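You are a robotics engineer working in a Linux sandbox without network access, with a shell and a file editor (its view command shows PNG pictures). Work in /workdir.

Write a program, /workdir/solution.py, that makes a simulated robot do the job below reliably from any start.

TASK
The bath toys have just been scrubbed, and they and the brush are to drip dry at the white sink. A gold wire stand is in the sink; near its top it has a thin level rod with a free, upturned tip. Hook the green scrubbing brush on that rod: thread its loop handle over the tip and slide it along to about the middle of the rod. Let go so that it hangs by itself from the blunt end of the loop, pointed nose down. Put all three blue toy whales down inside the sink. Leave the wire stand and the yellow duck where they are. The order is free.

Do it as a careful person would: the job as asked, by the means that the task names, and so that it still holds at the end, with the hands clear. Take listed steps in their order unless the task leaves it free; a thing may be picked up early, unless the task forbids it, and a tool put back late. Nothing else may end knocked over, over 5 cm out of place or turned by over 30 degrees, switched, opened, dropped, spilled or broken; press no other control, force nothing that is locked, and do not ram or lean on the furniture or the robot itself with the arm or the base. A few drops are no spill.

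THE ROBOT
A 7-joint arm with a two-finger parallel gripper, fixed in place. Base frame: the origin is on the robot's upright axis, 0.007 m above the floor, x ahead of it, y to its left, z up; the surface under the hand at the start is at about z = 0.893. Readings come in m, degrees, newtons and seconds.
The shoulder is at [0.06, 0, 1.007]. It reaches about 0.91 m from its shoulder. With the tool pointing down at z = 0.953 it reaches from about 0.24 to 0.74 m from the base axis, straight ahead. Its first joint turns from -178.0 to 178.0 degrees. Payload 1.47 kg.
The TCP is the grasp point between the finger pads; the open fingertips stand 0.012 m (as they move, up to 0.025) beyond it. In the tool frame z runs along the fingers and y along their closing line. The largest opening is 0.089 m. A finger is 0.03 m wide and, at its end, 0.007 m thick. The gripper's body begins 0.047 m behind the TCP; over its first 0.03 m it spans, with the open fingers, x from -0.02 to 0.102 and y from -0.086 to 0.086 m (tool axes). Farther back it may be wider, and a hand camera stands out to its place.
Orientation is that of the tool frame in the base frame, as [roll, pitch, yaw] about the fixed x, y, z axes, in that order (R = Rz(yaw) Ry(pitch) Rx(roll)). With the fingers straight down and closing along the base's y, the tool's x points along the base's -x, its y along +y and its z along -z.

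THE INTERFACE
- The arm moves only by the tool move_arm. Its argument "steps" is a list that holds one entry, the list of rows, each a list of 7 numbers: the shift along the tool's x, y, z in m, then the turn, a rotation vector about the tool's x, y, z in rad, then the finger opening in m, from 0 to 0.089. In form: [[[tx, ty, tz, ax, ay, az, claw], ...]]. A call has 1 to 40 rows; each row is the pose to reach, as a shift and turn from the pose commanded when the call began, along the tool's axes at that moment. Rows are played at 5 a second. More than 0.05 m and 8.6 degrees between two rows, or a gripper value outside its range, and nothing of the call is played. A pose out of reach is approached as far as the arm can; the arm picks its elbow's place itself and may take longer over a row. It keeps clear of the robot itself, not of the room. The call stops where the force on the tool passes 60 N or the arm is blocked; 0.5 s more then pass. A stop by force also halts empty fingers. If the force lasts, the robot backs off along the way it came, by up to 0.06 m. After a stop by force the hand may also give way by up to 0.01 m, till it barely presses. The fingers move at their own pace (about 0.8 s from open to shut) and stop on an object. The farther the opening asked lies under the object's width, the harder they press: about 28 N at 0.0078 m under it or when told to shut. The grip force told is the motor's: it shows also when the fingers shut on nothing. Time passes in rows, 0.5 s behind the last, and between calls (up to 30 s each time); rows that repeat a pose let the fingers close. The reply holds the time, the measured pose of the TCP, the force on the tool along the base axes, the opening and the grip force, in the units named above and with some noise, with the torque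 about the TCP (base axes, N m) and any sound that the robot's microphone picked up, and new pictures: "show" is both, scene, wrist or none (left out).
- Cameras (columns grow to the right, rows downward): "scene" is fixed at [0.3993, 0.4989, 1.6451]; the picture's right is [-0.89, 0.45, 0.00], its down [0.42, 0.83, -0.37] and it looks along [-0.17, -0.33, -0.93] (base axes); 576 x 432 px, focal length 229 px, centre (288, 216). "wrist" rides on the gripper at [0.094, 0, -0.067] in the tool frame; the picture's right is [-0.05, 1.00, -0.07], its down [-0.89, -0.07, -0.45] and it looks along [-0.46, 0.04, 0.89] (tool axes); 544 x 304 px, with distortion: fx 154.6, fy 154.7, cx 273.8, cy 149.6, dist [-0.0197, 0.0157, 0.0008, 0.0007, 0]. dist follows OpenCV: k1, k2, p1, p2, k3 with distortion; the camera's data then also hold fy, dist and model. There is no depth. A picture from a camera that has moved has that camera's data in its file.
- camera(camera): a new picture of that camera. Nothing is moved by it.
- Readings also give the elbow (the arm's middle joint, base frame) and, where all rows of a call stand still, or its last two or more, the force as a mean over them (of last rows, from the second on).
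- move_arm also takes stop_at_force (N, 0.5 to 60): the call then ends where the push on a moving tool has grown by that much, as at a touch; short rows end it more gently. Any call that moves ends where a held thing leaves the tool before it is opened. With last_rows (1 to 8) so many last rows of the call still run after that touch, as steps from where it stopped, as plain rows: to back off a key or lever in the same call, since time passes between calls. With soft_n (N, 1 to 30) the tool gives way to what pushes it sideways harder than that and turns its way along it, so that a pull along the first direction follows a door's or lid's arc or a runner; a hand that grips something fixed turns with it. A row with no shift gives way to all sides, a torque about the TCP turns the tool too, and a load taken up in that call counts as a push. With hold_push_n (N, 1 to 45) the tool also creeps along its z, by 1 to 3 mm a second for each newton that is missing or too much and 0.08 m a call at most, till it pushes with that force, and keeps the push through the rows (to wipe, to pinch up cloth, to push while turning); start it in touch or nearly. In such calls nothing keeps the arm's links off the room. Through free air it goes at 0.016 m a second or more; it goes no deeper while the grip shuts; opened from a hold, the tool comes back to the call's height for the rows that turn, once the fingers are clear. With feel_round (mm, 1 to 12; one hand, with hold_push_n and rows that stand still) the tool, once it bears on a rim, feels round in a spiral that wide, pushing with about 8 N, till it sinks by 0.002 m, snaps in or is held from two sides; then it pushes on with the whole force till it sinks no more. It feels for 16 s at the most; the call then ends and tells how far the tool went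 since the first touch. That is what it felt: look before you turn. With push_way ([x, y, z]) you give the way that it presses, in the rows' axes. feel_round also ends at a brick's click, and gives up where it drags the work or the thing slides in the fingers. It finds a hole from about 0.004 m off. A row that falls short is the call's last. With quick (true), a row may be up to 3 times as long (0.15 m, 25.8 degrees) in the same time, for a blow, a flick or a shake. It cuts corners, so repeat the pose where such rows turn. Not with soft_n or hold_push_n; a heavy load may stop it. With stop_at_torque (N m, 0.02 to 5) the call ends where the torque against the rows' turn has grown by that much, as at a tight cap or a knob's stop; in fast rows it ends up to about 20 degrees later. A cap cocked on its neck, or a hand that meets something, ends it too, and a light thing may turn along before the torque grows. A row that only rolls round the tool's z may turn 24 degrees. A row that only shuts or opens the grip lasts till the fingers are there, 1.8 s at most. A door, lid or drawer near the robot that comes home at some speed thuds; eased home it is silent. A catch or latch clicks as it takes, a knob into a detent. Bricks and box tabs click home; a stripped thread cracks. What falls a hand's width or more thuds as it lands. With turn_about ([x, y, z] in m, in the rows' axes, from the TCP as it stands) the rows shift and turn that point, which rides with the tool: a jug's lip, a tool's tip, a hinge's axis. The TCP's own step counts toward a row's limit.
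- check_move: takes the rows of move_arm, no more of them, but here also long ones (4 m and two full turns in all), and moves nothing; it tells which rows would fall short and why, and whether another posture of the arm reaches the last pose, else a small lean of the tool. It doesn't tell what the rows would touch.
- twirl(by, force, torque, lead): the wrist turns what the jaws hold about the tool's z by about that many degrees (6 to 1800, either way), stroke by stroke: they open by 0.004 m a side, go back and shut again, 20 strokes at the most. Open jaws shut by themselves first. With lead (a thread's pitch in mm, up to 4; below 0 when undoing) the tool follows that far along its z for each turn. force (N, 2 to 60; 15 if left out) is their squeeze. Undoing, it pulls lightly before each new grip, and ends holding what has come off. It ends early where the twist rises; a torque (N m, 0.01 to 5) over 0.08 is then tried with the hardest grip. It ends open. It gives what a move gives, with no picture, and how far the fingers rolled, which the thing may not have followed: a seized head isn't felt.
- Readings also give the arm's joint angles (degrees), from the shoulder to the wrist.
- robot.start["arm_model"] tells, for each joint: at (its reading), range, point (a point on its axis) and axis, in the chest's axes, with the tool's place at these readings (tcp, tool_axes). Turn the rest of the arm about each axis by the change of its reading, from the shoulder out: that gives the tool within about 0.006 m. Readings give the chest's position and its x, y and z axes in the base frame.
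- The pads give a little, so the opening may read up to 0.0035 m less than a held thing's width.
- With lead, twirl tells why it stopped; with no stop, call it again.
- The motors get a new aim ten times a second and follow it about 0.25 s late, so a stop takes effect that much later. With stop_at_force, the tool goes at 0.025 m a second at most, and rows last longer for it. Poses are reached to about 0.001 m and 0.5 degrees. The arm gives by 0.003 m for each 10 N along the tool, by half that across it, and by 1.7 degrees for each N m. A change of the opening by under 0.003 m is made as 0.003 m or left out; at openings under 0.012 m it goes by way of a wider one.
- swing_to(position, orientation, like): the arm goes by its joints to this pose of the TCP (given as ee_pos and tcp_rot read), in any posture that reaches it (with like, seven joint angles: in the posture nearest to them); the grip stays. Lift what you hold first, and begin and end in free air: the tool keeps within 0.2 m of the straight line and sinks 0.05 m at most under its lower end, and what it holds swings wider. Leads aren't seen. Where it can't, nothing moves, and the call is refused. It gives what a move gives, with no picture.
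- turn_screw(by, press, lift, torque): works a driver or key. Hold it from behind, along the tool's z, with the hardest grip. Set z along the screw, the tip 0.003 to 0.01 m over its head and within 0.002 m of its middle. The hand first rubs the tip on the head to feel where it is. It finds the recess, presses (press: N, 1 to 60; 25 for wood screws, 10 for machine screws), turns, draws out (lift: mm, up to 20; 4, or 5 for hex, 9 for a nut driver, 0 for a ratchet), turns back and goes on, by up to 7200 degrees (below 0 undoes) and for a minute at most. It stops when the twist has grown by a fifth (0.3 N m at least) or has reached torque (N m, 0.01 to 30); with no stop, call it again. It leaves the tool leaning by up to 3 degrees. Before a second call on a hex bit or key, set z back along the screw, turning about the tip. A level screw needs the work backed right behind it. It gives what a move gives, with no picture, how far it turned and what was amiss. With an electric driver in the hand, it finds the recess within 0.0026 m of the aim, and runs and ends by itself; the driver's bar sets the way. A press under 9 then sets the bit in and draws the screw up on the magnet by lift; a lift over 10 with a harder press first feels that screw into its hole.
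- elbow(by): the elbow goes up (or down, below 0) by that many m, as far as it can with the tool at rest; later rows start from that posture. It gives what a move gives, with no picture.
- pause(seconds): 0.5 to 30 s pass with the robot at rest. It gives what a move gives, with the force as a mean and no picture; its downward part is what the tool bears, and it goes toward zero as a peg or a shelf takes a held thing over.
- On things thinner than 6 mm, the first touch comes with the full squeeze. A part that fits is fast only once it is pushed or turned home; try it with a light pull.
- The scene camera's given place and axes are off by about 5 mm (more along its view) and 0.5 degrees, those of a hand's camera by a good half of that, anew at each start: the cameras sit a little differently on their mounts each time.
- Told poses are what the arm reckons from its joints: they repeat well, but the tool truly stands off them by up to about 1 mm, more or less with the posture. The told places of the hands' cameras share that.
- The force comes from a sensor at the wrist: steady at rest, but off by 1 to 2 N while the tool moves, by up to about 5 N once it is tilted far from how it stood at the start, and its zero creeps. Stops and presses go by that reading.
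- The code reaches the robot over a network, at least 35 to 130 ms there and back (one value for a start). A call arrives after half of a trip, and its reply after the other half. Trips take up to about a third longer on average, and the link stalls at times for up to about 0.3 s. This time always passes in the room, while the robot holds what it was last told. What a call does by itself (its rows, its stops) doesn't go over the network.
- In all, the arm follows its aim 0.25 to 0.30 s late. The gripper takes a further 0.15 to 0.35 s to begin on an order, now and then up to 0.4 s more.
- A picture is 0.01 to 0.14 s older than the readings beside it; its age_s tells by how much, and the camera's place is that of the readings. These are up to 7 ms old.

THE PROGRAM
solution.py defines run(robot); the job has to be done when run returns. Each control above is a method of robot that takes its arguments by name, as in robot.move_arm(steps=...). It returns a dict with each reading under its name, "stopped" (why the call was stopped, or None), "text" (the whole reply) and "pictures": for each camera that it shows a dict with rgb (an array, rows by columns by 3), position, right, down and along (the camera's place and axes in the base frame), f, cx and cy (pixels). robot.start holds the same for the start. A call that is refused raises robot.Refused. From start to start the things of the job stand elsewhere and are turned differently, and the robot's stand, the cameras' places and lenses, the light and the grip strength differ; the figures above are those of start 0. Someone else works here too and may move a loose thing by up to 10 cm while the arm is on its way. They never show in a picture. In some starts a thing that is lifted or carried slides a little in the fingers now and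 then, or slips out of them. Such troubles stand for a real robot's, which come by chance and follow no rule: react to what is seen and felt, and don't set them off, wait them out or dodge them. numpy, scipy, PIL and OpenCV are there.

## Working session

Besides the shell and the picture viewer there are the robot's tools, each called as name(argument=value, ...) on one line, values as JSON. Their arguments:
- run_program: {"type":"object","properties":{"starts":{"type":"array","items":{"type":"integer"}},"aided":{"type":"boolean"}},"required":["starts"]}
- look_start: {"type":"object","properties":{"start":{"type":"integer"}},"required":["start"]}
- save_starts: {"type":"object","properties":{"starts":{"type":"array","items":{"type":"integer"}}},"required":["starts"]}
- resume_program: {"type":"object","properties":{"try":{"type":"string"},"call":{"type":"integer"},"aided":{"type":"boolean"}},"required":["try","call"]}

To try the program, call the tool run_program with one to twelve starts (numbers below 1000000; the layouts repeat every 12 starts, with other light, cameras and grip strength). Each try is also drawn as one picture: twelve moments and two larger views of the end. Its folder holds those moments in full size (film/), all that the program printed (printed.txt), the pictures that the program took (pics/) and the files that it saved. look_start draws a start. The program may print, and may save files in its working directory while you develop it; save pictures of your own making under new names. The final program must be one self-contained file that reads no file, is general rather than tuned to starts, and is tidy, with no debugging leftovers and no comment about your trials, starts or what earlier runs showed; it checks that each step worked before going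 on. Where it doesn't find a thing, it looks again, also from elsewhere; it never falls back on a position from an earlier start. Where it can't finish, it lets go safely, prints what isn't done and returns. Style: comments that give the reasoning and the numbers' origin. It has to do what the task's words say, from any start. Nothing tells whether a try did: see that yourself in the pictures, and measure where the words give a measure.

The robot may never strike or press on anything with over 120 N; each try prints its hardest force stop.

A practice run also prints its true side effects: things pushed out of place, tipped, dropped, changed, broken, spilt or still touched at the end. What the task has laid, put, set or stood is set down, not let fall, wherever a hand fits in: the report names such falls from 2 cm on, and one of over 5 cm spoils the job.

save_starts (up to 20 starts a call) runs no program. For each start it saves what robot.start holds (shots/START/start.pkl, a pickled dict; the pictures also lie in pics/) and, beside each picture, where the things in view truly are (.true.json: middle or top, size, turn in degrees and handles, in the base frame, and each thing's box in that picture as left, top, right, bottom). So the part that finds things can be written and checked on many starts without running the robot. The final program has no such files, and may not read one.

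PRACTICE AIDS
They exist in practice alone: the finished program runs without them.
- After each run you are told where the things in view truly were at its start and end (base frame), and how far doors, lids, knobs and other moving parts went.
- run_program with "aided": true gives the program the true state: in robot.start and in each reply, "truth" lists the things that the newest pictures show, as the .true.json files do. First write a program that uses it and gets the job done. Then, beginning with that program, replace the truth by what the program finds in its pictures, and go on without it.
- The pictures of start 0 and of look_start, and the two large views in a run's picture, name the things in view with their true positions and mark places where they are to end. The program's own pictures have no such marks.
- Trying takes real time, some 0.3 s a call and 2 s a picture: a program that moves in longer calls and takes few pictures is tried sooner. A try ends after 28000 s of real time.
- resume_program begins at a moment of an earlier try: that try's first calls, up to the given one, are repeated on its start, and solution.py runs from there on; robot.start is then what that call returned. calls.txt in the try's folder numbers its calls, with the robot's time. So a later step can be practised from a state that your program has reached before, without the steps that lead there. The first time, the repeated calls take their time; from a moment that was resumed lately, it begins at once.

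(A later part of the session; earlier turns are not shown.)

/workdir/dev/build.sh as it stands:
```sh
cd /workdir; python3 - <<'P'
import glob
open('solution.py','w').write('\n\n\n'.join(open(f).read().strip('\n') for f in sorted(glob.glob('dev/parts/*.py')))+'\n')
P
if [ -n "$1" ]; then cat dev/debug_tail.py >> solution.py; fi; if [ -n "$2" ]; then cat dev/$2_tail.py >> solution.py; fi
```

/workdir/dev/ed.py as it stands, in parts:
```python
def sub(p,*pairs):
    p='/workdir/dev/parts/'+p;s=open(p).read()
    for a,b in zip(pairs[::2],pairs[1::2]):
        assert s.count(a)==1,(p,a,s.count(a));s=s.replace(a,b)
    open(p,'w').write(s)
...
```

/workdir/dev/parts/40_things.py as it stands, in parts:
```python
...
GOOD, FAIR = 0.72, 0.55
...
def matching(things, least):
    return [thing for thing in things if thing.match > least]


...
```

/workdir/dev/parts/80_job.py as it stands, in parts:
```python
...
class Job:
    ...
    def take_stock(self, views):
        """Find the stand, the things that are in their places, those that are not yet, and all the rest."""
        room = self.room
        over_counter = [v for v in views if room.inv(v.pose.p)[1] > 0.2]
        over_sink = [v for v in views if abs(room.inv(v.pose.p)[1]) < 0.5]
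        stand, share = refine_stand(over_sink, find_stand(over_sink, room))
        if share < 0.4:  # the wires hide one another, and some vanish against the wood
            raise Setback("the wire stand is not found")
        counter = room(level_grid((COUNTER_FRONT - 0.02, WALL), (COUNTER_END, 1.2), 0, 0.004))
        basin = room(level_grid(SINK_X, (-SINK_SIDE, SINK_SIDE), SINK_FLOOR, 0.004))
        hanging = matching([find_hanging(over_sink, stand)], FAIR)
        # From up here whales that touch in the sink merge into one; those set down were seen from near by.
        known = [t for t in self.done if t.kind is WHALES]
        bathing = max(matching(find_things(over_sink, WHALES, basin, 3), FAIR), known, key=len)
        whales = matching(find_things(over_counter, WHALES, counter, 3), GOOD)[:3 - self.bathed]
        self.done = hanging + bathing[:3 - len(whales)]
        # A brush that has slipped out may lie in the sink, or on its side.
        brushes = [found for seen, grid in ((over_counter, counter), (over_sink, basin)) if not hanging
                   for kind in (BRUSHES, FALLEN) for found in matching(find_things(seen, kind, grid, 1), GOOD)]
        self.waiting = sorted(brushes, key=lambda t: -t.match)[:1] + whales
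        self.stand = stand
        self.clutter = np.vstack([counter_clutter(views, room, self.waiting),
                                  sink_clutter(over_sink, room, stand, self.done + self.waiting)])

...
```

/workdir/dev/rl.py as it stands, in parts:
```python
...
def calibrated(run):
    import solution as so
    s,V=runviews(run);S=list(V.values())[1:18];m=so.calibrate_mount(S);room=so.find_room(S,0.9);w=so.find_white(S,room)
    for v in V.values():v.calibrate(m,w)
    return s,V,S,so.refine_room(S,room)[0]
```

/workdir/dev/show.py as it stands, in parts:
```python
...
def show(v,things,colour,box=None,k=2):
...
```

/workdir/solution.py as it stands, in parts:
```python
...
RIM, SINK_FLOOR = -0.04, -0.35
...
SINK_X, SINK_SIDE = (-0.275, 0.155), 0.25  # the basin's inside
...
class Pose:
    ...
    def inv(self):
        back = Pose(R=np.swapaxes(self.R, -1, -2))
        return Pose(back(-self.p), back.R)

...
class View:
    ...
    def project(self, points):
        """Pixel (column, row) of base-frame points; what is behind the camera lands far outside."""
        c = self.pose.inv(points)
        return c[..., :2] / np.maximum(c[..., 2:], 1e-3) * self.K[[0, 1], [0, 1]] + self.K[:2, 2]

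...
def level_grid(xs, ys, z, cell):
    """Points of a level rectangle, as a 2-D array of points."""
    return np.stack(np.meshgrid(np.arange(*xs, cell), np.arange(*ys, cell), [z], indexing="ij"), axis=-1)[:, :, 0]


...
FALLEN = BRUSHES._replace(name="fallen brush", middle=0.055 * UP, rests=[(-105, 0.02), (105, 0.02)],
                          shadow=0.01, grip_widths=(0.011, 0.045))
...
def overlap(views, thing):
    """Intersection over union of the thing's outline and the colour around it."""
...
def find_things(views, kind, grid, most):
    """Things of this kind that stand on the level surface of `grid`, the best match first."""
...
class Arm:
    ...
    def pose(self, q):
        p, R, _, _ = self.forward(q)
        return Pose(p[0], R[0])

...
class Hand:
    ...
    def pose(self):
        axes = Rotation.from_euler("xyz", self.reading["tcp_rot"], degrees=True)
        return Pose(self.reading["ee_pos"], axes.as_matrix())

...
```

run_program(starts=[41,42,44], aided=true)

```text
start 41: the program ran to its end; ended at 440 s after 290 calls; force stops 0; side effects: none; picture: runs/021_start41/film.png
truly, at the start (base frame, m): scrubbing brush middle [0.515, 0.052, 0.94], turned 15.0 degrees; roll stand arm top [0.517, -0.186, 1.083], turned -105.0 degrees; toy whale middle [0.517, 0.391, 0.921], turned -95.0 degrees; utility sink middle [0.64, -0.326, 0.428], turned -94.0 degrees; toy whale middle [0.48, 0.312, 0.921], turned -101.0 degrees; toy whale middle [0.339, 0.228, 0.921], turned -168.0 degrees; saline bottle flip lid middle [0.509, 0.204, 1.005], turned to -0.0 degrees (shut 0.0, open 150.0); saline bottle middle [0.509, 0.204, 0.95], turned -162.0 degrees; rubber duck middle [0.442, 0.403, 0.918], turned 86.0 degrees;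 air freshener cap middle [0.716, 0.462, 1.12], turned -28.0 degrees; air freshener can middle [0.716, 0.462, 1.013], turned -28.0 degrees; lid middle [0.806, 0.386, 1.111], turned -115.0 degrees; laundry capsule middle [0.765, 0.273, 0.912], turned 82.0 degrees; laundry capsule middle [0.762, 0.224, 0.912], turned 80.0 degrees; capsule tub middle [0.76, 0.197, 0.924], turned -94.0 degrees; laundry capsule middle [0.759, 0.175, 0.912], turned 88.0 degrees
truly, at the end (base frame, m): scrubbing brush middle [0.52, -0.181, 1.028], turned 75.0 degrees; roll stand arm top [0.518, -0.186, 1.083], turned -105.0 degrees; toy whale middle [0.402, -0.448, 0.569], turned 120.0 degrees; utility sink middle [0.64, -0.326, 0.428], turned -94.0 degrees; toy whale middle [0.471, -0.396, 0.571], turned -142.0 degrees; toy whale middle [0.523, -0.455, 0.571], turned 124.0 degrees; tap spout middle [0.802, -0.336, 1.128], turned to 0.0 degrees (shut 0.0, open 60.0)
truly, parts that move: saline bottle flip lid turns from 0 (shut) to 150 (open) degrees: -0 at the start, -0 to -0 on the way, -0 at the end; tap spout turns from 0 (shut) to 60 (open) degrees: 0 at the start, 0 to 0 on the way, 0 at the end; hand soap pump slides from 0 (shut) to 12 (open) mm: -0 at the start, -0 to -0 on the way, -0 at the end; cold tap turns from 0 (shut) to 85 (open) degrees: -0 at the start, -0 to -0 on the way, -0 at the end; hot tap turns from 0 (shut) to 85 (open) degrees: 0 at the start, 0 to 0 on the way, 0 at the end; second counter drawer slides from 0 (shut) to 390 (open) mm: 0 at the start, 0 to 0 on the way, 0 at the end
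Looking again: the brush is not where it was.
Looking again: TEST: dropped in sink.
Looking again: the brush has slipped out.
The brush hangs on the rod and the whales are in the sink.

start 42: the program ran to its end; ended at 412 s after 258 calls; force stops 0; side effects: none; picture: runs/021_start42/film.png
truly, at the start (base frame, m): scrubbing brush middle [0.426, 0.064, 0.951], turned -75.0 degrees; roll stand arm top [0.536, -0.178, 1.094], turned -76.0 degrees; toy whale middle [0.564, 0.324, 0.935], turned -116.0 degrees; utility sink middle [0.683, -0.313, 0.439], turned -90.0 degrees; toy whale middle [0.601, 0.21, 0.935], turned -123.0 degrees; toy whale middle [0.6, 0.127, 0.935], turned -177.0 degrees
truly, at the end (base frame, m): scrubbing brush middle [0.534, -0.172, 1.039], turned 103.0 degrees; roll stand arm top [0.536, -0.178, 1.094], turned -76.0 degrees; toy whale middle [0.495, -0.397, 0.585], turned 106.0 degrees; utility sink middle [0.683, -0.313, 0.439], turned -90.0 degrees; toy whale middle [0.553, -0.348, 0.585], turned 52.0 degrees; toy whale middle [0.573, -0.425, 0.585], turned -63.0 degrees; tap spout middle [0.846, -0.311, 1.139], turned to 0.0 degrees (shut 0.0, open 60.0)
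truly, parts that move: tap spout turns from 0 (shut) to 60 (open) degrees: 0 at the start, 0 to 0 on the way, 0 at the end; cold tap turns from 0 (shut) to 85 (open) degrees: -0 at the start, -0 to -0 on the way, -0 at the end; hot tap turns from 0 (shut) to 85 (open) degrees: 0 at the start, 0 to 0 on the way, 0 at the end; hand soap pump slides from 0 (shut) to 12 (open) mm: -0 at the start, -0 to -0 on the way, -0 at the end
Looking again: TEST: dropped in sink.
The brush hangs on the rod and the whales are in the sink.

start 44: the program ran to its end; ended at 351 s after 236 calls; force stops 0; side effects: none; picture: runs/021_start44/film.png
truly, at the start (base frame, m): scrubbing brush middle [0.573, 0.051, 0.947], turned 38.0 degrees; roll stand arm top [0.478, -0.162, 1.089], turned -88.0 degrees; toy whale middle [0.514, 0.364, 0.929], turned -96.0 degrees; utility sink middle [0.608, -0.325, 0.435], turned -95.0 degrees; toy whale middle [0.578, 0.503, 0.929], turned 11.0 degrees; toy whale middle [0.634, 0.304, 0.929], turned 0.0 degrees; tap spout middle [0.77, -0.34, 1.135], turned to 0.0 degrees (shut 0.0, open 60.0)
truly, at the end (base frame, m): scrubbing brush middle [0.386, -0.351, 0.581], turned 87.0 degrees; roll stand arm top [0.478, -0.162, 1.089], turned -88.0 degrees; toy whale middle [0.51, -0.447, 0.579], turned -151.0 degrees; utility sink middle [0.608, -0.325, 0.435], turned -95.0 degrees; toy whale middle [0.442, -0.469, 0.579], turned 87.0 degrees; toy whale middle [0.59, -0.461, 0.579], turned 68.0 degrees; tap spout middle [0.77, -0.34, 1.135], turned to 0.0 degrees (shut 0.0, open 60.0); measuring jug middle [0.553, -0.772, 0.979], turned -155.0 degrees
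truly, parts that move: tap spout turns from 0 (shut) to 60 (open) degrees: 0 at the start, 0 to 0 on the way, 0 at the end; cold tap turns from 0 (shut) to 85 (open) degrees: -0 at the start, -0 to -0 on the way, -0 at the end; hot tap turns from 0 (shut) to 85 (open) degrees: 0 at the start, 0 to 0 on the way, 0 at the end; serum bottle flip lid turns from 0 (shut) to 150 (open) degrees: -0 at the start, -0 to -0 on the way, -0 at the end; second counter drawer slides from 0 (shut) to 390 (open) mm: 0 at the start, 0 to 0 on the way, 0 at the end
Looking again: TEST: dropped in sink.
Not done: the brush does not hang at the middle of the rod.
```

```bash
cd /workdir; cat dev/rl.py; cat dev/show.py; cut -c1-220 runs/021_start44/log.txt | head -80; ls runs/021_start44
```

```text
import pickle,glob,cv2
def runlog(run):
    s,L=pickle.load(open(f'/workdir/runs/{run}/calls.pkl','rb'));F=iter(sorted(glob.glob(f'/workdir/runs/{run}/pics/*_wrist.png'))[1:])
    for name,kw,r in L:
        if not isinstance(r,str) and 'wrist' in r['pictures']: r['pictures']['wrist']['rgb']=cv2.imread(next(F))[:,:,::-1].copy()
    return s,L
def runviews(run,first=0,last=9999,mount=None,white=None):
    """{call number: View}"""
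    import solution as so,numpy as np
    s,L=runlog(run);V={};rd=dict(s)
    for n,(name,kw,r) in enumerate(L,1):
        if isinstance(r,str):continue
        rd.update(r)
        if name=='camera' and first<=n<=last:
            V[n]=so.View(r['pictures']['wrist'],so.Pose(rd['ee_pos'],so.Rotation.from_euler('xyz',rd['tcp_rot'],degrees=True).as_matrix()),rd['gripper_width'],mount or so.Pose(),np.ones(3,np.float32) if white is None else white);V[n].truth=r.get('truth',[]);V[n].width=rd['gripper_width']
    return s,V
def trueroom(s):
    import solution as so
    k=[t for t in s['truth'] if t['name']=='utility sink'][0]
    return so.Pose((*k['centre'][:2],k['foot_top_z'][1]+0.04),so.turn('z',(k['yaw']+90)*so.DEG))
def calibrated(run):
    import solution as so
    s,V=runviews(run);S=list(V.values())[1:18];m=so.calibrate_mount(S);room=so.find_room(S,0.9);w=so.find_white(S,room)
    for v in V.values():v.calibrate(m,w)
    return s,V,S,so.refine_room(S,room)[0]
from solution import *
def show(v,things,colour,box=None,k=2):
    x0,y0,w,h=box or (0,0,*v.size)
    im=cv2.resize(v.rgb[y0:y0+h,x0:x0+w,::-1],None,fx=k,fy=k,interpolation=cv2.INTER_CUBIC)
    up=lambda m:cv2.resize(m[y0:y0+h,x0:x0+w],None,fx=k,fy=k,interpolation=0)
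    def edge(M,c): im[M!=cv2.erode(M,np.ones((3,3)))]=c
    edge(up(v.valid),(128,128,128));edge(up(v.mask(colour)),(0,255,255))
    g=np.stack(np.meshgrid(x0+(np.arange(w*k)+.5)/k-.5,y0+(np.arange(h*k)+.5)/k-.5),-1)
    for t,c in zip(things,[(255,0,255),(0,0,255),(255,255,0)]*3):
        M=np.concatenate([nearest_balls(v.pose.p[None],v.rays(r),t.balls)[0]<0 for r in g]).reshape(g.shape[:2]).astype(np.uint8);edge(M,c)
    return im
   #2 t1 move_ p[ 0.39  -0.163  1.307] q[-40  -1  14  57   0 123 154] F[0.2, -0.3, 0.0] w0.0888  
   #3 t4 swing p[0.204 0.308 1.307] q[ 62  -7   3  64   0 123 168] F[0.0, 0.2, 0.0] w0.0888 dq [-3  0  3  0  0  0  0] 
   #5 t6 swing p[0.368 0.143 1.307] q[ 24  -7   1  65   0 122 168] F[-0.1, 0.1, 0.1] w0.0888 dq [-1  0  1  0  0  0  0] 
   #7 t8 swing p[ 0.388 -0.088  1.307] q[-13  -7  -1  64   0 123 168] F[-0.2, -0.1, 0.1] w0.0888 dq [ 2  0 -1  0  0  0  0] 
   #9 t9 swing p[ 0.254 -0.28   1.307] q[-54  -7  -1  65   0 122 168] F[-0.1, 0.0, 0.1] w0.0888 dq [ 1  0 -1  0  0  0  0] 
 refine_room [0.3s] [ 0.6   -0.326  0.905] yaw -5.6 share 0.96
   #11 t14 swing p[ 0.289 -0.517  1.194] q[-63  35  -8  30   5 114 166] F[-0.2, -0.1, -0.4] w0.0888 dq [ 3  1 -8 -1  5  1 -2] 
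   #13 t15 swing p[ 0.333 -0.324  1.296] q[-46  10  -5  46   1 123 168] F[0.0, 0.5, 0.1] w0.0888 dq [ 4 -1 -5  1  1 -1  0] 
   #15 t17 swing p[ 0.386 -0.097  1.295] q[-17  -9   0  69   0 120 168] F[0.0, 0.2, 0.1] w0.0888 dq [-1  0  0  0  0  0  0] 
   #17 t19 swing p[0.393 0.157 1.295] q[ 22  -3   3  63   0 120 168] F[0.1, 0.5, -0.3] w0.0888 dq [-3  0  3  0  0  0  0] 
   #19 t20 swing p[0.39  0.372 1.286] q[ 49  22  -1  32   0 119 168] F[0.1, 0.0, 0.5] w0.0888 dq [ 0 -1 -1  1  0  0  0] 
   #21 t22 swing p[0.356 0.503 1.16 ] q[ 59  38   2  29  -1 113 169] F[-0.1, -0.2, -0.1] w0.0888 dq [-1  1  2 -2 -1  1  1] 
   #23 t27 swing p[0.53  0.454 1.275] q[40 14  5 66 -1 63  1] F[0.6, 0.2, 0.1] w0.0888 dq [-4  0  5  0 -1  0  1] 
   #25 t29 swing p[0.509 0.304 1.275] q[33 -4  1 82  0 71  0] F[0.5, 0.2, 0.3] w0.0888 dq [-1  0  1  0  0  0  0] 
   #27 t30 swing p[0.489 0.154 1.275] q[ 20 -18   0  95   0  75   0] F[0.4, -0.2, 0.3] w0.0888 dq [0 0 0 0 0 0 0] 
   #29 t32 swing p[0.5   0.01  1.275] q[  1 -21   0  97   0  76   0] F[0.3, -0.2, 0.4] w0.0888 dq [0 0 0 0 0 0 0] 
   #31 t34 swing p[ 0.476 -0.141  1.275] q[-18 -21   0  97   0  76   0] F[0.4, -0.2, 0.2] w0.0888 dq [1 0 0 0 0 0 0] 
   #33 t36 swing p[ 0.449 -0.282  1.276] q[-37 -14   1  90   0  75   0] F[0.4, 0.0, 0.0] w0.0888 dq [-1  0  1  0  0  0  0] 
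   #35 t37 swing p[ 0.439 -0.433  1.276] q[-42   1  -7  78   0  68   0] F[0.3, -0.3, 0.1] w0.0888 dq [ 7  0 -7  0  0  0  0] 
 refine_room [0.8s] [ 0.605 -0.327  0.902] yaw -5.4 share 0.95
 refine_stand [0.1s] [ 0.478 -0.163  1.087] yaw 1.4 share 0.79
 find_hanging [0.2s] brush [-0.068 -0.035 -0.063] rpy[-2 61 92] s1.00 m0.00
 find_things [0.1s] 
 find_things [3.6s] 
     whale [0.58  0.496 0.922] rpy[  0   0 101] s0.99 m0.84
     whale [0.509 0.364 0.921] rpy[ 0  0 -6] s0.94 m0.82
     whale [0.634 0.297 0.922] rpy[ 0  0 89] s0.97 m0.82
     whale [0.705 0.26  0.922] rpy[   0    0 -116] s1.04 m0.58
     whale [0.695 0.134 0.922] rpy[  0   0 121] s1.05 m0.58
     whale [0.782 0.124 0.922] rpy[   0    0 -168] s1.03 m0.57
     whale [0.794 0.259 0.922] rpy[  0   0 168] s1.01 m0.55
 find_things [0.4s] 
     brush [0.572 0.051 0.903] rpy[ 0  0 39] s1.00 m0.87
     brush [0.604 0.642 0.902] rpy[  0   0 -94] s1.00 m0.53
 find_things [0.7s] 
     fallen brush [0.607 0.012 0.938] rpy[-90  -3  47] s1.00 m0.64
     fallen brush [0.551 0.643 0.937] rpy[-100  -18  -98] s1.00 m0.63
 find_things [0.0s] 
 find_things [0.0s] 
 plan_brush [1.1s] cost 0.04 room[-0.064  0.377  0.088] z[ 0.26  0.27 -0.93] arm 203(#20) hand 98 fing 64 op0.060 || cost 0.02 room[-0.27   0.181  0.168] z[ 0.08 -0.81 -0.59] arm 196(#20) hand 52 fing 23 op0.060
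   #37 t54 move_ p[ 0.44  -0.434  1.276] q[-42   1  -7  78   0  68   0] F[0.2, -0.1, 0.3] w0.0601  
 route [0.1s] 2 risk 0.00
   #38 t56 swing p[ 0.541 -0.146  1.27 ] q[-18  -7  -2  83   6  79  76] F[0.4, 0.0, 0.2] w0.0601 dq [-3  0  3  0  0  0  0] 
   #39 t58 swing p[0.569 0.048 1.065] q[  5  -7  -5 115  16  56 134] F[0.6, 0.4, 0.4] w0.0601 dq [-1  0  1  0  0  0  0] 
 fit_outline [0.0s] brush [0.573 0.051 0.903] rpy[ 0  0 38] s1.00 m0.95 d[ 0.4 -1.   0.1] a[ 0.   0.  -0.7]
   #41 t59 move_ p[0.57  0.047 1.066] q[  5  -7  -5 114  16  57 135] F[0.4, 0.3, 0.3] w0.0601  
 fit_outline [0.0s] brush [0.573 0.05  0.903] rpy[ 0  0 38] s1.00 m0.95 d[-0.2 -0.2  0.3] a[ 0. -0.  0.]
   #43 t62 move_ p[0.574 0.051 1.019] q[  6  -5  -5 120  18  49 133] F[0.5, 0.1, 0.3] w0.0601  
 fit_outline [0.0s] brush [0.573 0.051 0.903] rpy[ 0  0 38] s1.00 m0.96 d[-0.1  0.4  0.5] a[ 0.  -0.   0.1]
   #45 t64 move_ p[0.577 0.053 0.992] q[  6  -3  -4 122  19  45 131] F[0.5, 0.2, 0.2] w0.0601  
 fit_outline [0.0s] brush [0.573 0.05  0.904] rpy[ 0  0 38] s1.00 m0.93 d[-0.3 -0.   0.9] a[-0.   0.   0.1]
   #47 t66 move_ p[0.577 0.053 0.993] q[  6  -3  -4 122  19  45 131] F[0.2, 0.2, 0.2] w0.0260  
   #48 t68 move_ p[0.57  0.046 1.065] q[  5  -7  -4 114  16  56 135] F[0.3, 0.1, -1.4] w0.0260  
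 route [0.4s] 3 risk 0.00
   #49 t70 swing p[0.556 0.055 1.167] q[  5  -7  -5  98  15  75 132] F[0.3, 0.2, -1.2] w0.0260 dq [ 1  0 -1  0  0  0  0] 
   #50 t73 swing p[ 0.351 -0.255  1.393] q[-42 -14   1  66  -1 100   2] F[0.4, 0.2, -1.3] w0.0260 dq [0 0 0 0 0 0 0] 
   #51 t75 swing p[ 0.432 -0.409  0.99 ] q[-48  39   0  56   0 107   2] F[0.1, 0.3, -1.2] w0.0260 dq [ 1  0 -1  0  1  0  0] 
   #52 t76 move_ p[ 0.432 -0.409  0.87 ] q[-48  40   0  74   0  88   2] F[0.2, 0.1, -1.4] w0.0260  
   #53 t78 move_ p[ 0.432 -0.408  0.87 ] q[-48  40   0  74   0  88   2] F[0.0, 0.1, -0.1] w0.0605  
   #54 t80 move_ p[ 0.433 -0.409  0.99 ] q[-47  39  -1  56   0 107   1] F[-0.2, 0.2, -0.3] w0.0605  
Looking again: TEST: dropped in sink.
 route [0.0s] 1 risk 0.00
   #55 t84 swing p[ 0.304 -0.495  1.23 ] q[-62  29  -5  33   3 113 167] F[-0.1, 0.2, -0.2] w0.0605 dq [ 2 -1 -5  2  3 -1 -1] 
   #56 t86 move_ p[ 0.303 -0.495  1.231] q[-62  29  -5  32   3 113 167] F[0.0, 0.2, 0.0] w0.0888  
   #57 t86 swing p[ 0.303 -0.495  1.231] q[-62  29  -5  32   3 113 167] F[0.0, 0.4, 0.0] w0.0888 dq [ 2 -1 -5  2  3 -1 -1] 
   #59 t89 swing p[ 0.345 -0.295  1.292] q[-45   6  -1  52   0 122 168] F[0.0, 0.0, 0.1] w0.0888 dq [ 0  0 -1  0  0  0  0] 
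   #61 t90 swing p[ 0.395 -0.059  1.292] q[-12 -10   1  70   0 119 167] F[0.0, 0.1, 0.4] w0.0888 dq [-2  0  1  0  0  0 -1] 
   #63 t92 swing p[0.396 0.189 1.292] q[ 24   0   5  60   0 120 168] F[0.0, -0.1, 0.0] w0.0888 dq [-5  0  5  1  0  0  0] 
   #65 t94 swing p[0.393 0.402 1.27 ] q[ 50  24   1  33   0 115 168] F[-0.1, 0.1, 0.4] w0.0888 dq [-1 -1  1  2 -1 -1  0] 
   #67 t95 swing p[0.347 0.51  1.175] q[ 59  34   4  36  -2 108 169] F[-0.3, -0.3, -0.4] w0.0888 dq [-2 -2  4  4 -2 -2  1] 
   #69 t100 swing p[0.535 0.482 1.272] q[44 18  2 60 -1 62  0] F[0.4, 0.1, 0.5] w0.0888 dq [-2  0  2  0 -1  0  0] 
   #71 t102 swing p[0.515 0.33  1.272] q[37 -2 -1 81  0 68  0] F[0.7, 0.1, 0.3] w0.0888 dq [ 1  0 -1  0 -1  0  0] 
   #73 t104 swing p[0.496 0.181 1.273] q[ 22 -16   0  93   0  75   0] F[0.6, -0.2, 0.3] w0.0888 dq [0 0 0 0 0 0 0] 
   #75 t105 swing p[0.499 0.036 1.272] q[  5 -22   0  98   0  75   0] F[0.6, 0.0, 0.0] w0.0888 dq [0 0 0 0 0 0 0] 
   #77 t106 swing p[ 0.484 -0.116  1.272] q[-15 -22  -1  98   0  75   0] F[0.4, -0.3, 0.2] w0.0888 dq [ 1  0 -1  0  0  0  0] 
   #79 t107 swing p[ 0.455 -0.256  1.272] q[-32 -16  -1  93   0  75   0] F[0.6, -0.3, 0.0] w0.0888 dq [ 1  0 -1  0  0  0  0] 
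   #81 t108 swing p[ 0.446 -0.406  1.272] q[-38  -2  -8  81   0  68   0] F[0.2, -0.3, -0.1] w0.0888 dq [ 9  0 -8  0  0  0  0] 
 refine_stand [0.1s] [ 0.479 -0.163  1.088] yaw 0.9 share 0.78
 find_hanging [0.1s] brush [-0.001 -0.036 -0.063] rpy[-1 63 92] s1.00 m0.02
 find_things [0.1s] 
calls.pkl
calls.txt
film
film.png
log.txt
pics
printed.txt
solution.py
```

View /workdir/runs/021_start44/film.png

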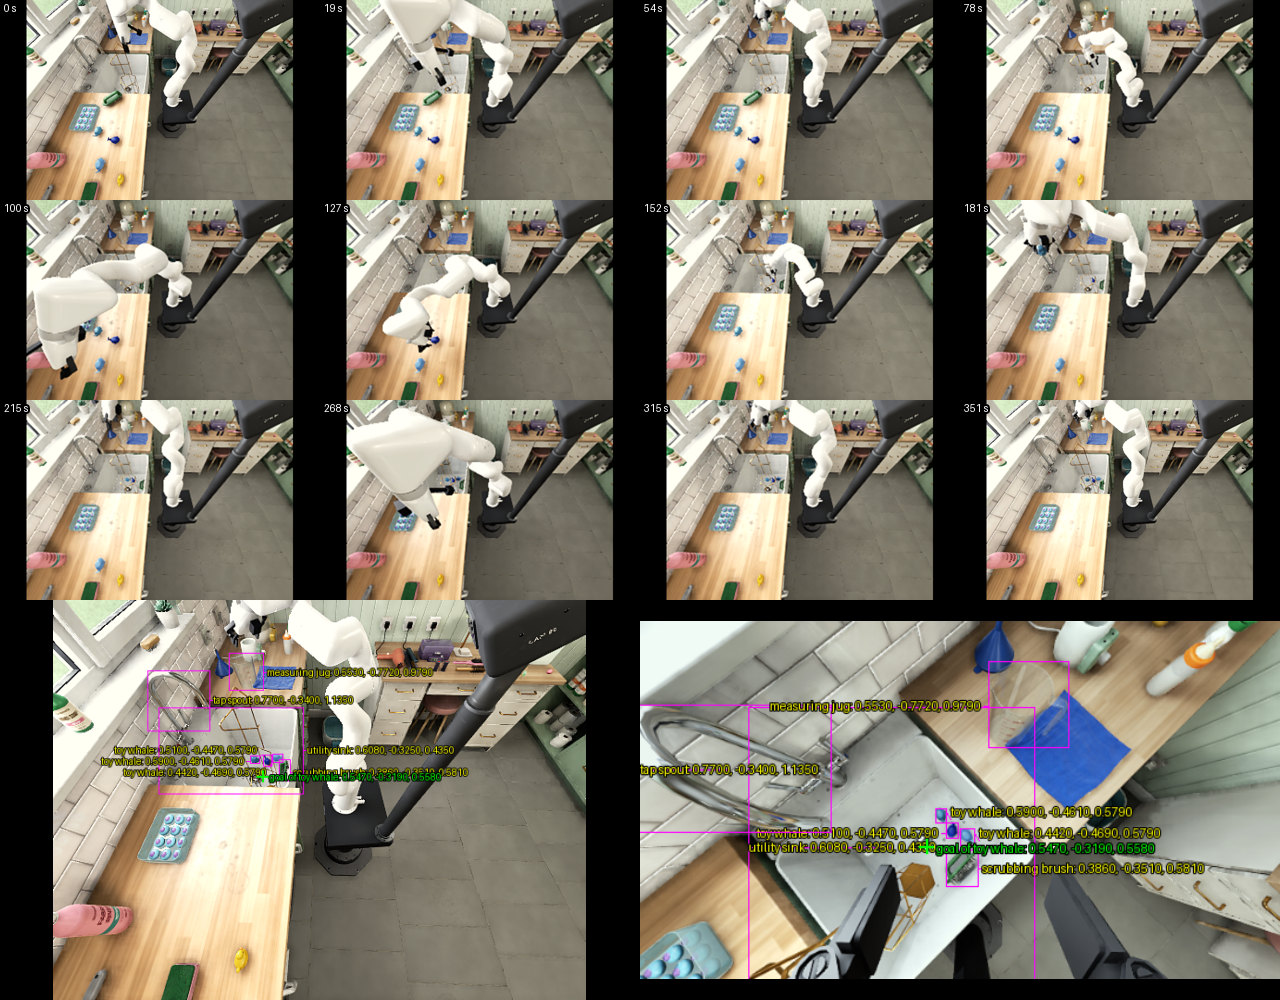

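```bash
cd /workdir && grep -n "brush \[" runs/021_start44/log.txt | grep -v fit_outline | cut -c1-140 | sed -n 6,60p; echo; grep -n "Looking\|plan_fallen\|plan_brush" runs/021_start41/log.txt runs/021_start42/log.txt | cut -c1-260
```

```text
40: plan_brush [1.1s] cost 0.04 room[-0.064  0.377  0.088] z[ 0.26  0.27 -0.93] arm 203(#20) hand 98 fing 64 op0.060 || cost 0.02 room[-0.27
79: find_hanging [0.1s] brush [-0.001 -0.036 -0.063] rpy[-1 63 92] s1.00 m0.02
90:     brush [0.605 0.648 0.902] rpy[  0   0 -96] s1.00 m0.52
92:     fallen brush [0.553 0.65  0.937] rpy[-103  -14  -95] s1.00 m0.55
94:     brush [ 0.397 -0.356  0.552] rpy[  0   0 -93] s1.00 m0.51
96:     fallen brush [ 0.344 -0.363  0.587] rpy[-107    3  -95] s1.00 m0.67
193: find_hanging [0.1s] brush [ 0.    -0.04  -0.064] rpy[-4 62 92] s1.00 m0.01
204:     brush [0.601 0.619 0.902] rpy[ 0  0 82] s1.00 m0.50
206:     fallen brush [0.553 0.648 0.937] rpy[-103  -17  -97] s1.00 m0.59
208:     brush [ 0.396 -0.349  0.552] rpy[  0   0 -92] s1.00 m0.45
210:     fallen brush [ 0.343 -0.361  0.587] rpy[-105    2  -92] s1.00 m0.64
228: find_hanging [0.1s] brush [ 0.026 -0.037 -0.063] rpy[-5 75 90] s1.00 m0.01
239:     brush [0.6   0.614 0.902] rpy[ 0  0 82] s1.00 m0.50
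241:     fallen brush [0.551 0.639 0.937] rpy[-102  -12  -99] s1.00 m0.52
243:     brush [ 0.398 -0.349  0.553] rpy[  0   0 -92] s1.00 m0.44
245:     fallen brush [ 0.345 -0.361  0.586] rpy[-107    2  -92] s1.00 m0.61
263: find_hanging [0.1s] brush [ 0.012 -0.041 -0.064] rpy[-3 62 90] s1.00 m0.01
274:     brush [0.6   0.613 0.902] rpy[ 0  0 81] s1.00 m0.49
276:     fallen brush [0.553 0.647 0.937] rpy[-103  -17  -97] s1.00 m0.59
278:     brush [ 0.396 -0.348  0.552] rpy[  0   0 -92] s1.00 m0.45
280:     fallen brush [ 0.343 -0.361  0.587] rpy[-106    2  -94] s1.00 m0.63

runs/021_start41/log.txt:42: plan_brush [1.9s] cost 0.08 room[-0.14   0.373  0.088] z[ 0.34  0.15 -0.93] arm 52(#1) hand 69 fing 63 op0.060 || cost 0.02 room[-0.242  0.201  0.166] z[-0.18 -0.79 -0.58] arm 184(#18) hand 52 fing 25 op0.060
runs/021_start41/log.txt:49:Looking again: the brush is not where it was.
runs/021_start41/log.txt:89: plan_brush [1.8s] cost 0.12 room[-0.097  0.399  0.088] z[ 0.45  0.18 -0.87] arm 194(#20) hand 42 fing 63 op0.060 || cost 0.02 room[-0.241  0.199  0.172] z[-0.16 -0.71 -0.68] arm 191(#18) hand 48 fing 22 op0.060
runs/021_start41/log.txt:110:Looking again: TEST: dropped in sink.
runs/021_start41/log.txt:148: plan_brush [2.8s] cost 0.13 room[-0.016 -0.129 -0.263] z[ 0.39 -0.1  -0.92] arm 24(#12) hand 56 fing 61 op0.060 || cost 0.02 room[-0.242  0.2    0.17 ] z[-0.22 -0.77 -0.6 ] arm 172(#18) hand 49 fing 23 op0.060
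runs/021_start41/log.txt:164:Looking again: the brush has slipped out.
runs/021_start41/log.txt:283: plan_brush [1.8s] cost 0.06 room[-0.009 -0.119 -0.262] z[ 0.32 -0.24 -0.92] arm 29(#16) hand 65 fing 58 op0.060 || cost 0.02 room[-0.242  0.201  0.167] z[-0.15 -0.78 -0.61] arm 196(#18) hand 52 fing 25 op0.060
runs/021_start42/log.txt:40: plan_brush [1.2s] cost 0.04 room[-0.252  0.373  0.088] z[ 0.07 -0.32 -0.95] arm 207(#20) hand 103 fing 64 op0.060 || cost 0.03 room[-0.278  0.151  0.168] z[ 0.21 -0.81 -0.54] arm 34(#2) hand 54 fing 23 op0.060
runs/021_start42/log.txt:63:Looking again: TEST: dropped in sink.
runs/021_start42/log.txt:99: plan_fallen [2.0s] cost 0.53 room[-0.041 -0.136 -0.318] z[ 0.15 -0.13 -0.98] arm 16(#11) hand 40 fing 3 op0.032 || cost 0.04 room[-0.232  0.543  0.081] z[-0.47  0.87 -0.15] arm 44(#20) hand 26 fing 49 op0.040
runs/021_start42/log.txt:235: plan_brush [1.5s] cost 0.06 room[-0.243  0.559  0.088] z[ 0.33  0.1  -0.94] arm 206(#20) hand 103 fing 64 op0.060 || cost 0.03 room[-0.277  0.151  0.166] z[ 0.2  -0.81 -0.56] arm 34(#2) hand 54 fing 24 op0.060
```

```bash
cd /workdir && sh dev/build.sh && cat > /tmp/t44.py <<'P'
import sys; sys.path[:0]=['/workdir','/workdir/dev']
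from solution import *
import rl, show
s,V,S,room=rl.calibrated('021_start44')
views=[v for n,v in V.items() if 57<n<84]
over=[v for v in views if abs(room.inv(v.pose.p)[1])<0.5]
basin = room(level_grid(SINK_X, (-SINK_SIDE, SINK_SIDE), SINK_FLOOR, 0.004))
t=find_things(over,FALLEN,basin,1)[0]
print(t.match, room.inv(t.pose.p))
ims=[]
for v in over:
    print(room.inv(v.pose.p).round(2), round(overlap([v],t),2))
    c=v.project(t.pose(FALLEN.middle)).astype(int); x0,y0=np.clip(c-30,0,[544-60,304-60])
    ims.append(show.show(v,[t],'green',(x0,y0,60,60),5))
while len(ims)%5: ims.append(ims[0]*0)
cv2.imwrite('/tmp/o.png',np.vstack([np.hstack(ims[i:i+5]) for i in range(0,len(ims),5)]))
P
python3 /tmp/t44.py; sed -n 148,166p runs/021_start41/log.txt | cut -c1-170
```

```text
0.6584789949594559 [-0.2551921  -0.05918767 -0.31599506]
[-0.35 -0.13  0.38] 0.64
[-0.34  0.04  0.45] 0.7
[-0.32  0.23  0.45] 0.75
[-0.31  0.42  0.45] 0.73
[-0.09  0.37  0.47] 0.59
[-0.09  0.2   0.47] 0.54
[-0.11  0.04  0.47] 0.72
[-0.11 -0.12  0.47] 0.6
 plan_brush [2.8s] cost 0.13 room[-0.016 -0.129 -0.263] z[ 0.39 -0.1  -0.92] arm 24(#12) hand 56 fing 61 op0.060 || cost 0.02 room[-0.242  0.2    0.17 ] z[-0.22 -0.77 -0.
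   #117 t174 move_ p[ 0.482 -0.398  1.265] q[-35   0  -9  81   0  66   0] F[-0.4, 0.2, -0.5] w0.0596  
 route [0.3s] 3 risk 0.00
   #118 t176 swing p[ 0.555 -0.544  1.036] q[-42  26  -7  89   3  25  20] F[-0.5, 0.4, -0.7] w0.0596 dq [ 0  0 -1  0  1  0 -1] 
   #119 t180 swing p[ 0.542 -0.45   0.81 ] q[-48  36   5 102  20  23 144] F[-0.1, 0.3, -0.4] w0.0596 dq [ 2  0 -3  0  3  1 -2] 
   #120 t181 swing p[ 0.603 -0.453  0.707] q[-43  56   3  84  21  19 147] F[-0.4, 0.2, -0.6] w0.0596 dq [ 2  0 -3 -1  5  1 -3] 
 fit_outline [0.0s] brush [ 0.61  -0.454  0.545] rpy[  0   0 -28] s1.00 m0.98 d[0.9 0.3 1.4] a[-0.  0. -0.]
   #122 t182 move_ p[ 0.603 -0.453  0.707] q[-43  56   3  85  21  19 147] F[-0.2, 0.2, -0.7] w0.0596  
 fit_outline [0.0s] brush [ 0.61  -0.454  0.545] rpy[  0   0 -28] s1.00 m0.98 d[-0.1 -0.   1.4] a[-0.   0.   0.2]
   #124 t185 move_ p[ 0.611 -0.454  0.664] q[-43  63   4  79  21  17 146] F[-0.2, 0.1, -0.5] w0.0596  
 fit_outline [0.0s] brush [ 0.609 -0.453  0.545] rpy[  0   0 -28] s1.00 m0.97 d[-0.6 -0.2  1.4] a[-0.   0.2 -0.1]
   #126 t187 move_ p[ 0.613 -0.457  0.633] q[-42  69   4  75  22  16 146] F[-0.4, 0.3, -0.7] w0.0596  
 fit_outline [0.0s] brush [ 0.61  -0.453  0.545] rpy[  0   0 -27] s1.00 m0.97 d[0.2 0.2 1.2] a[-0.1  0.1  0.5]
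   #128 t189 move_ p[ 0.612 -0.456  0.633] q[-42  69   4  75  22  16 146] F[-0.6, 1.2, -0.4] w0.0260  
   #129 t191 move_ p[ 0.604 -0.453  0.707] q[-43  56   3  84  19  19 149] F[-0.1, -0.2, -0.4] w0.0000  stopped in row 5: the held thing left the tool; the commanded pose 
   #130 t192 move_ p[ 0.604 -0.453  0.707] q[-43  56   3  84  19  19 149] F[-0.2, -0.1, -0.6] w0.0000  
Looking again: the brush has slipped out.
 route [0.0s] 1 risk 0.01
   #131 t195 swing p[ 0.348 -0.475  1.27 ] q[-56  26  -7  33   4 108 167] F[-0.2, 0.4, -0.2] w0.0000 dq [ 3 -1 -7  2  4 -1 -1] 
```

View /tmp/o.png

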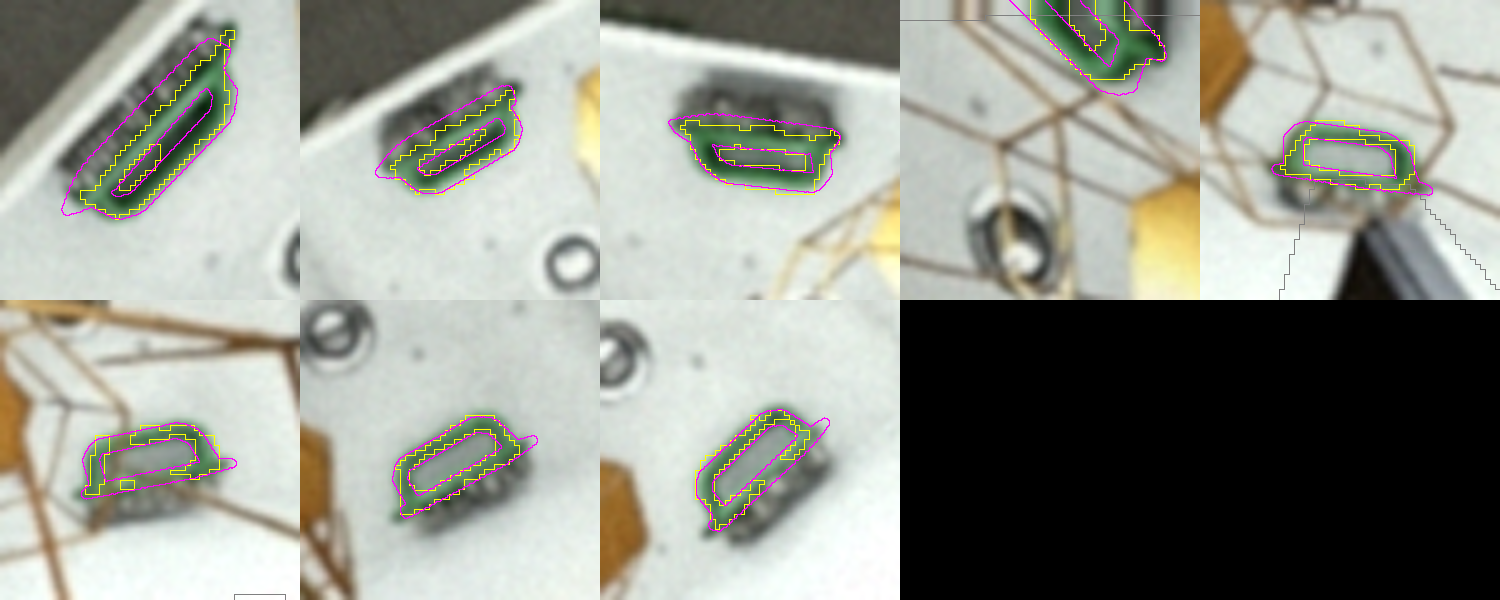

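```bash
cd /workdir && python3 - <<'P'
import sys; sys.path.insert(0,'dev')
from ed import *
sub('80_job.py',"""        # A brush that has slipped out may lie in the sink, or on its side.
        brushes = [found for seen, grid in ((over_counter, counter), (over_sink, basin)) if not hanging
                   for kind in (BRUSHES, FALLEN) for found in matching(find_things(seen, kind, grid, 1), GOOD)]
""","""        # A brush that has slipped out may lie on its side, or in the sink, where its loop is but 3 pixels thick.
        places = [] if hanging else [(over_counter, counter, GOOD), (over_sink, basin, FAIR)]
        brushes = [found for seen, grid, least in places for kind in (BRUSHES, FALLEN)
                   for found in matching(find_things(seen, kind, grid, 1), least)]
""")
P
sh dev/build.sh dbg && timeout 550 python3 dev/smoke.py 017_start102 2>&1 | tail -5; sed -n 52,56p runs/021_start44/calls.txt | cut -c1-120
```

```text
The brush hangs on the rod and the whales are in the sink.

52 76.5 s move_arm
53 78.3 s move_arm
54 79.9 s move_arm
55 84.0 s swing_to
56 85.7 s move_arm
```

resume_program(try="021_start44", call=56, aided=true)

```text
start 44: the program ran to its end; ended at 408 s after 211 calls; force stops 0; side effects: none; picture: runs/022_start44/film.png
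truly, at the start (base frame, m): scrubbing brush middle [0.573, 0.051, 0.947], turned 38.0 degrees; roll stand arm top [0.478, -0.162, 1.089], turned -88.0 degrees; toy whale middle [0.514, 0.364, 0.929], turned -96.0 degrees; utility sink middle [0.608, -0.325, 0.435], turned -95.0 degrees; toy whale middle [0.578, 0.503, 0.929], turned 11.0 degrees; toy whale middle [0.634, 0.304, 0.929], turned 0.0 degrees; tap spout middle [0.77, -0.34, 1.135], turned to 0.0 degrees (shut 0.0, open 60.0)
truly, at the end (base frame, m): scrubbing brush middle [0.479, -0.156, 1.035], turned 91.0 degrees; roll stand arm top [0.478, -0.162, 1.089], turned -88.0 degrees; toy whale middle [0.523, -0.414, 0.579], turned -151.0 degrees; utility sink middle [0.608, -0.325, 0.435], turned -95.0 degrees; toy whale middle [0.603, -0.397, 0.579], turned -65.0 degrees; toy whale middle [0.421, -0.369, 0.579], turned -146.0 degrees; tap spout middle [0.77, -0.34, 1.135], turned to 0.0 degrees (shut 0.0, open 60.0)
truly, parts that move: tap spout turns from 0 (shut) to 60 (open) degrees: 0 at the start, 0 to 0 on the way, 0 at the end; cold tap turns from 0 (shut) to 85 (open) degrees: -0 at the start, -0 to -0 on the way, -0 at the end; hot tap turns from 0 (shut) to 85 (open) degrees: 0 at the start, 0 to 0 on the way, 0 at the end; serum bottle flip lid turns from 0 (shut) to 150 (open) degrees: -0 at the start, -0 to -0 on the way, -0 at the end
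The brush hangs on the rod and the whales are in the sink.
```

```bash
cd /workdir; grep -n "plan_fallen\|plan_brush\|Looking" runs/022_start44/log.txt | cut -c1-250; sh dev/build.sh && awk 'length>120' solution.py | wc -l; python3 -m pyflakes solution.py 2>&1 | head; python3 - <<'P'
import ast,re,collections
s=open('/workdir/solution.py').read();t=ast.parse(s)
names=set()
for n in ast.walk(t):
    if isinstance(n,(ast.FunctionDef,ast.ClassDef)): names.add(n.name)
for n in t.body:
    if isinstance(n,ast.Assign):
        for x in ast.walk(n.targets[0]):
            if isinstance(x,ast.Name): names.add(x.id)
    if isinstance(n,(ast.Import,ast.ImportFrom)):
        for a in n.names: names.add(a.asname or a.name)
print([n for n in names if len(re.findall(r'\b'+n+r'\b',s))<2])
P
grep -n -i "truth\|trial\|debug\|open(\|pickle\|start [0-9]\|layout" solution.py; wc -l solution.py
```

```text
41: plan_fallen [1.9s] cost 0.26 room[-0.179 -0.051 -0.318] z[-0.21 -0.03 -0.98] arm 17(#13) hand 20 fing 3 op0.032 || cost 0.02 room[-0.248  0.439  0.082] z[ 0.23 -0.96 -0.16] arm 66(#20) hand 26 fing 50 op0.040
176: plan_brush [1.5s] cost 0.08 room[-0.236  0.429  0.088] z[ 0.39  0.16 -0.91] arm 199(#20) hand 92 fing 63 op0.060 || cost 0.02 room[-0.271  0.181  0.17 ] z[ 0.1  -0.77 -0.63] arm 204(#20) hand 51 fing 22 op0.060
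0
python3.13: No module named pyflakes
['__getitem__', '__call__', '__matmul__']
1541 solution.py
```

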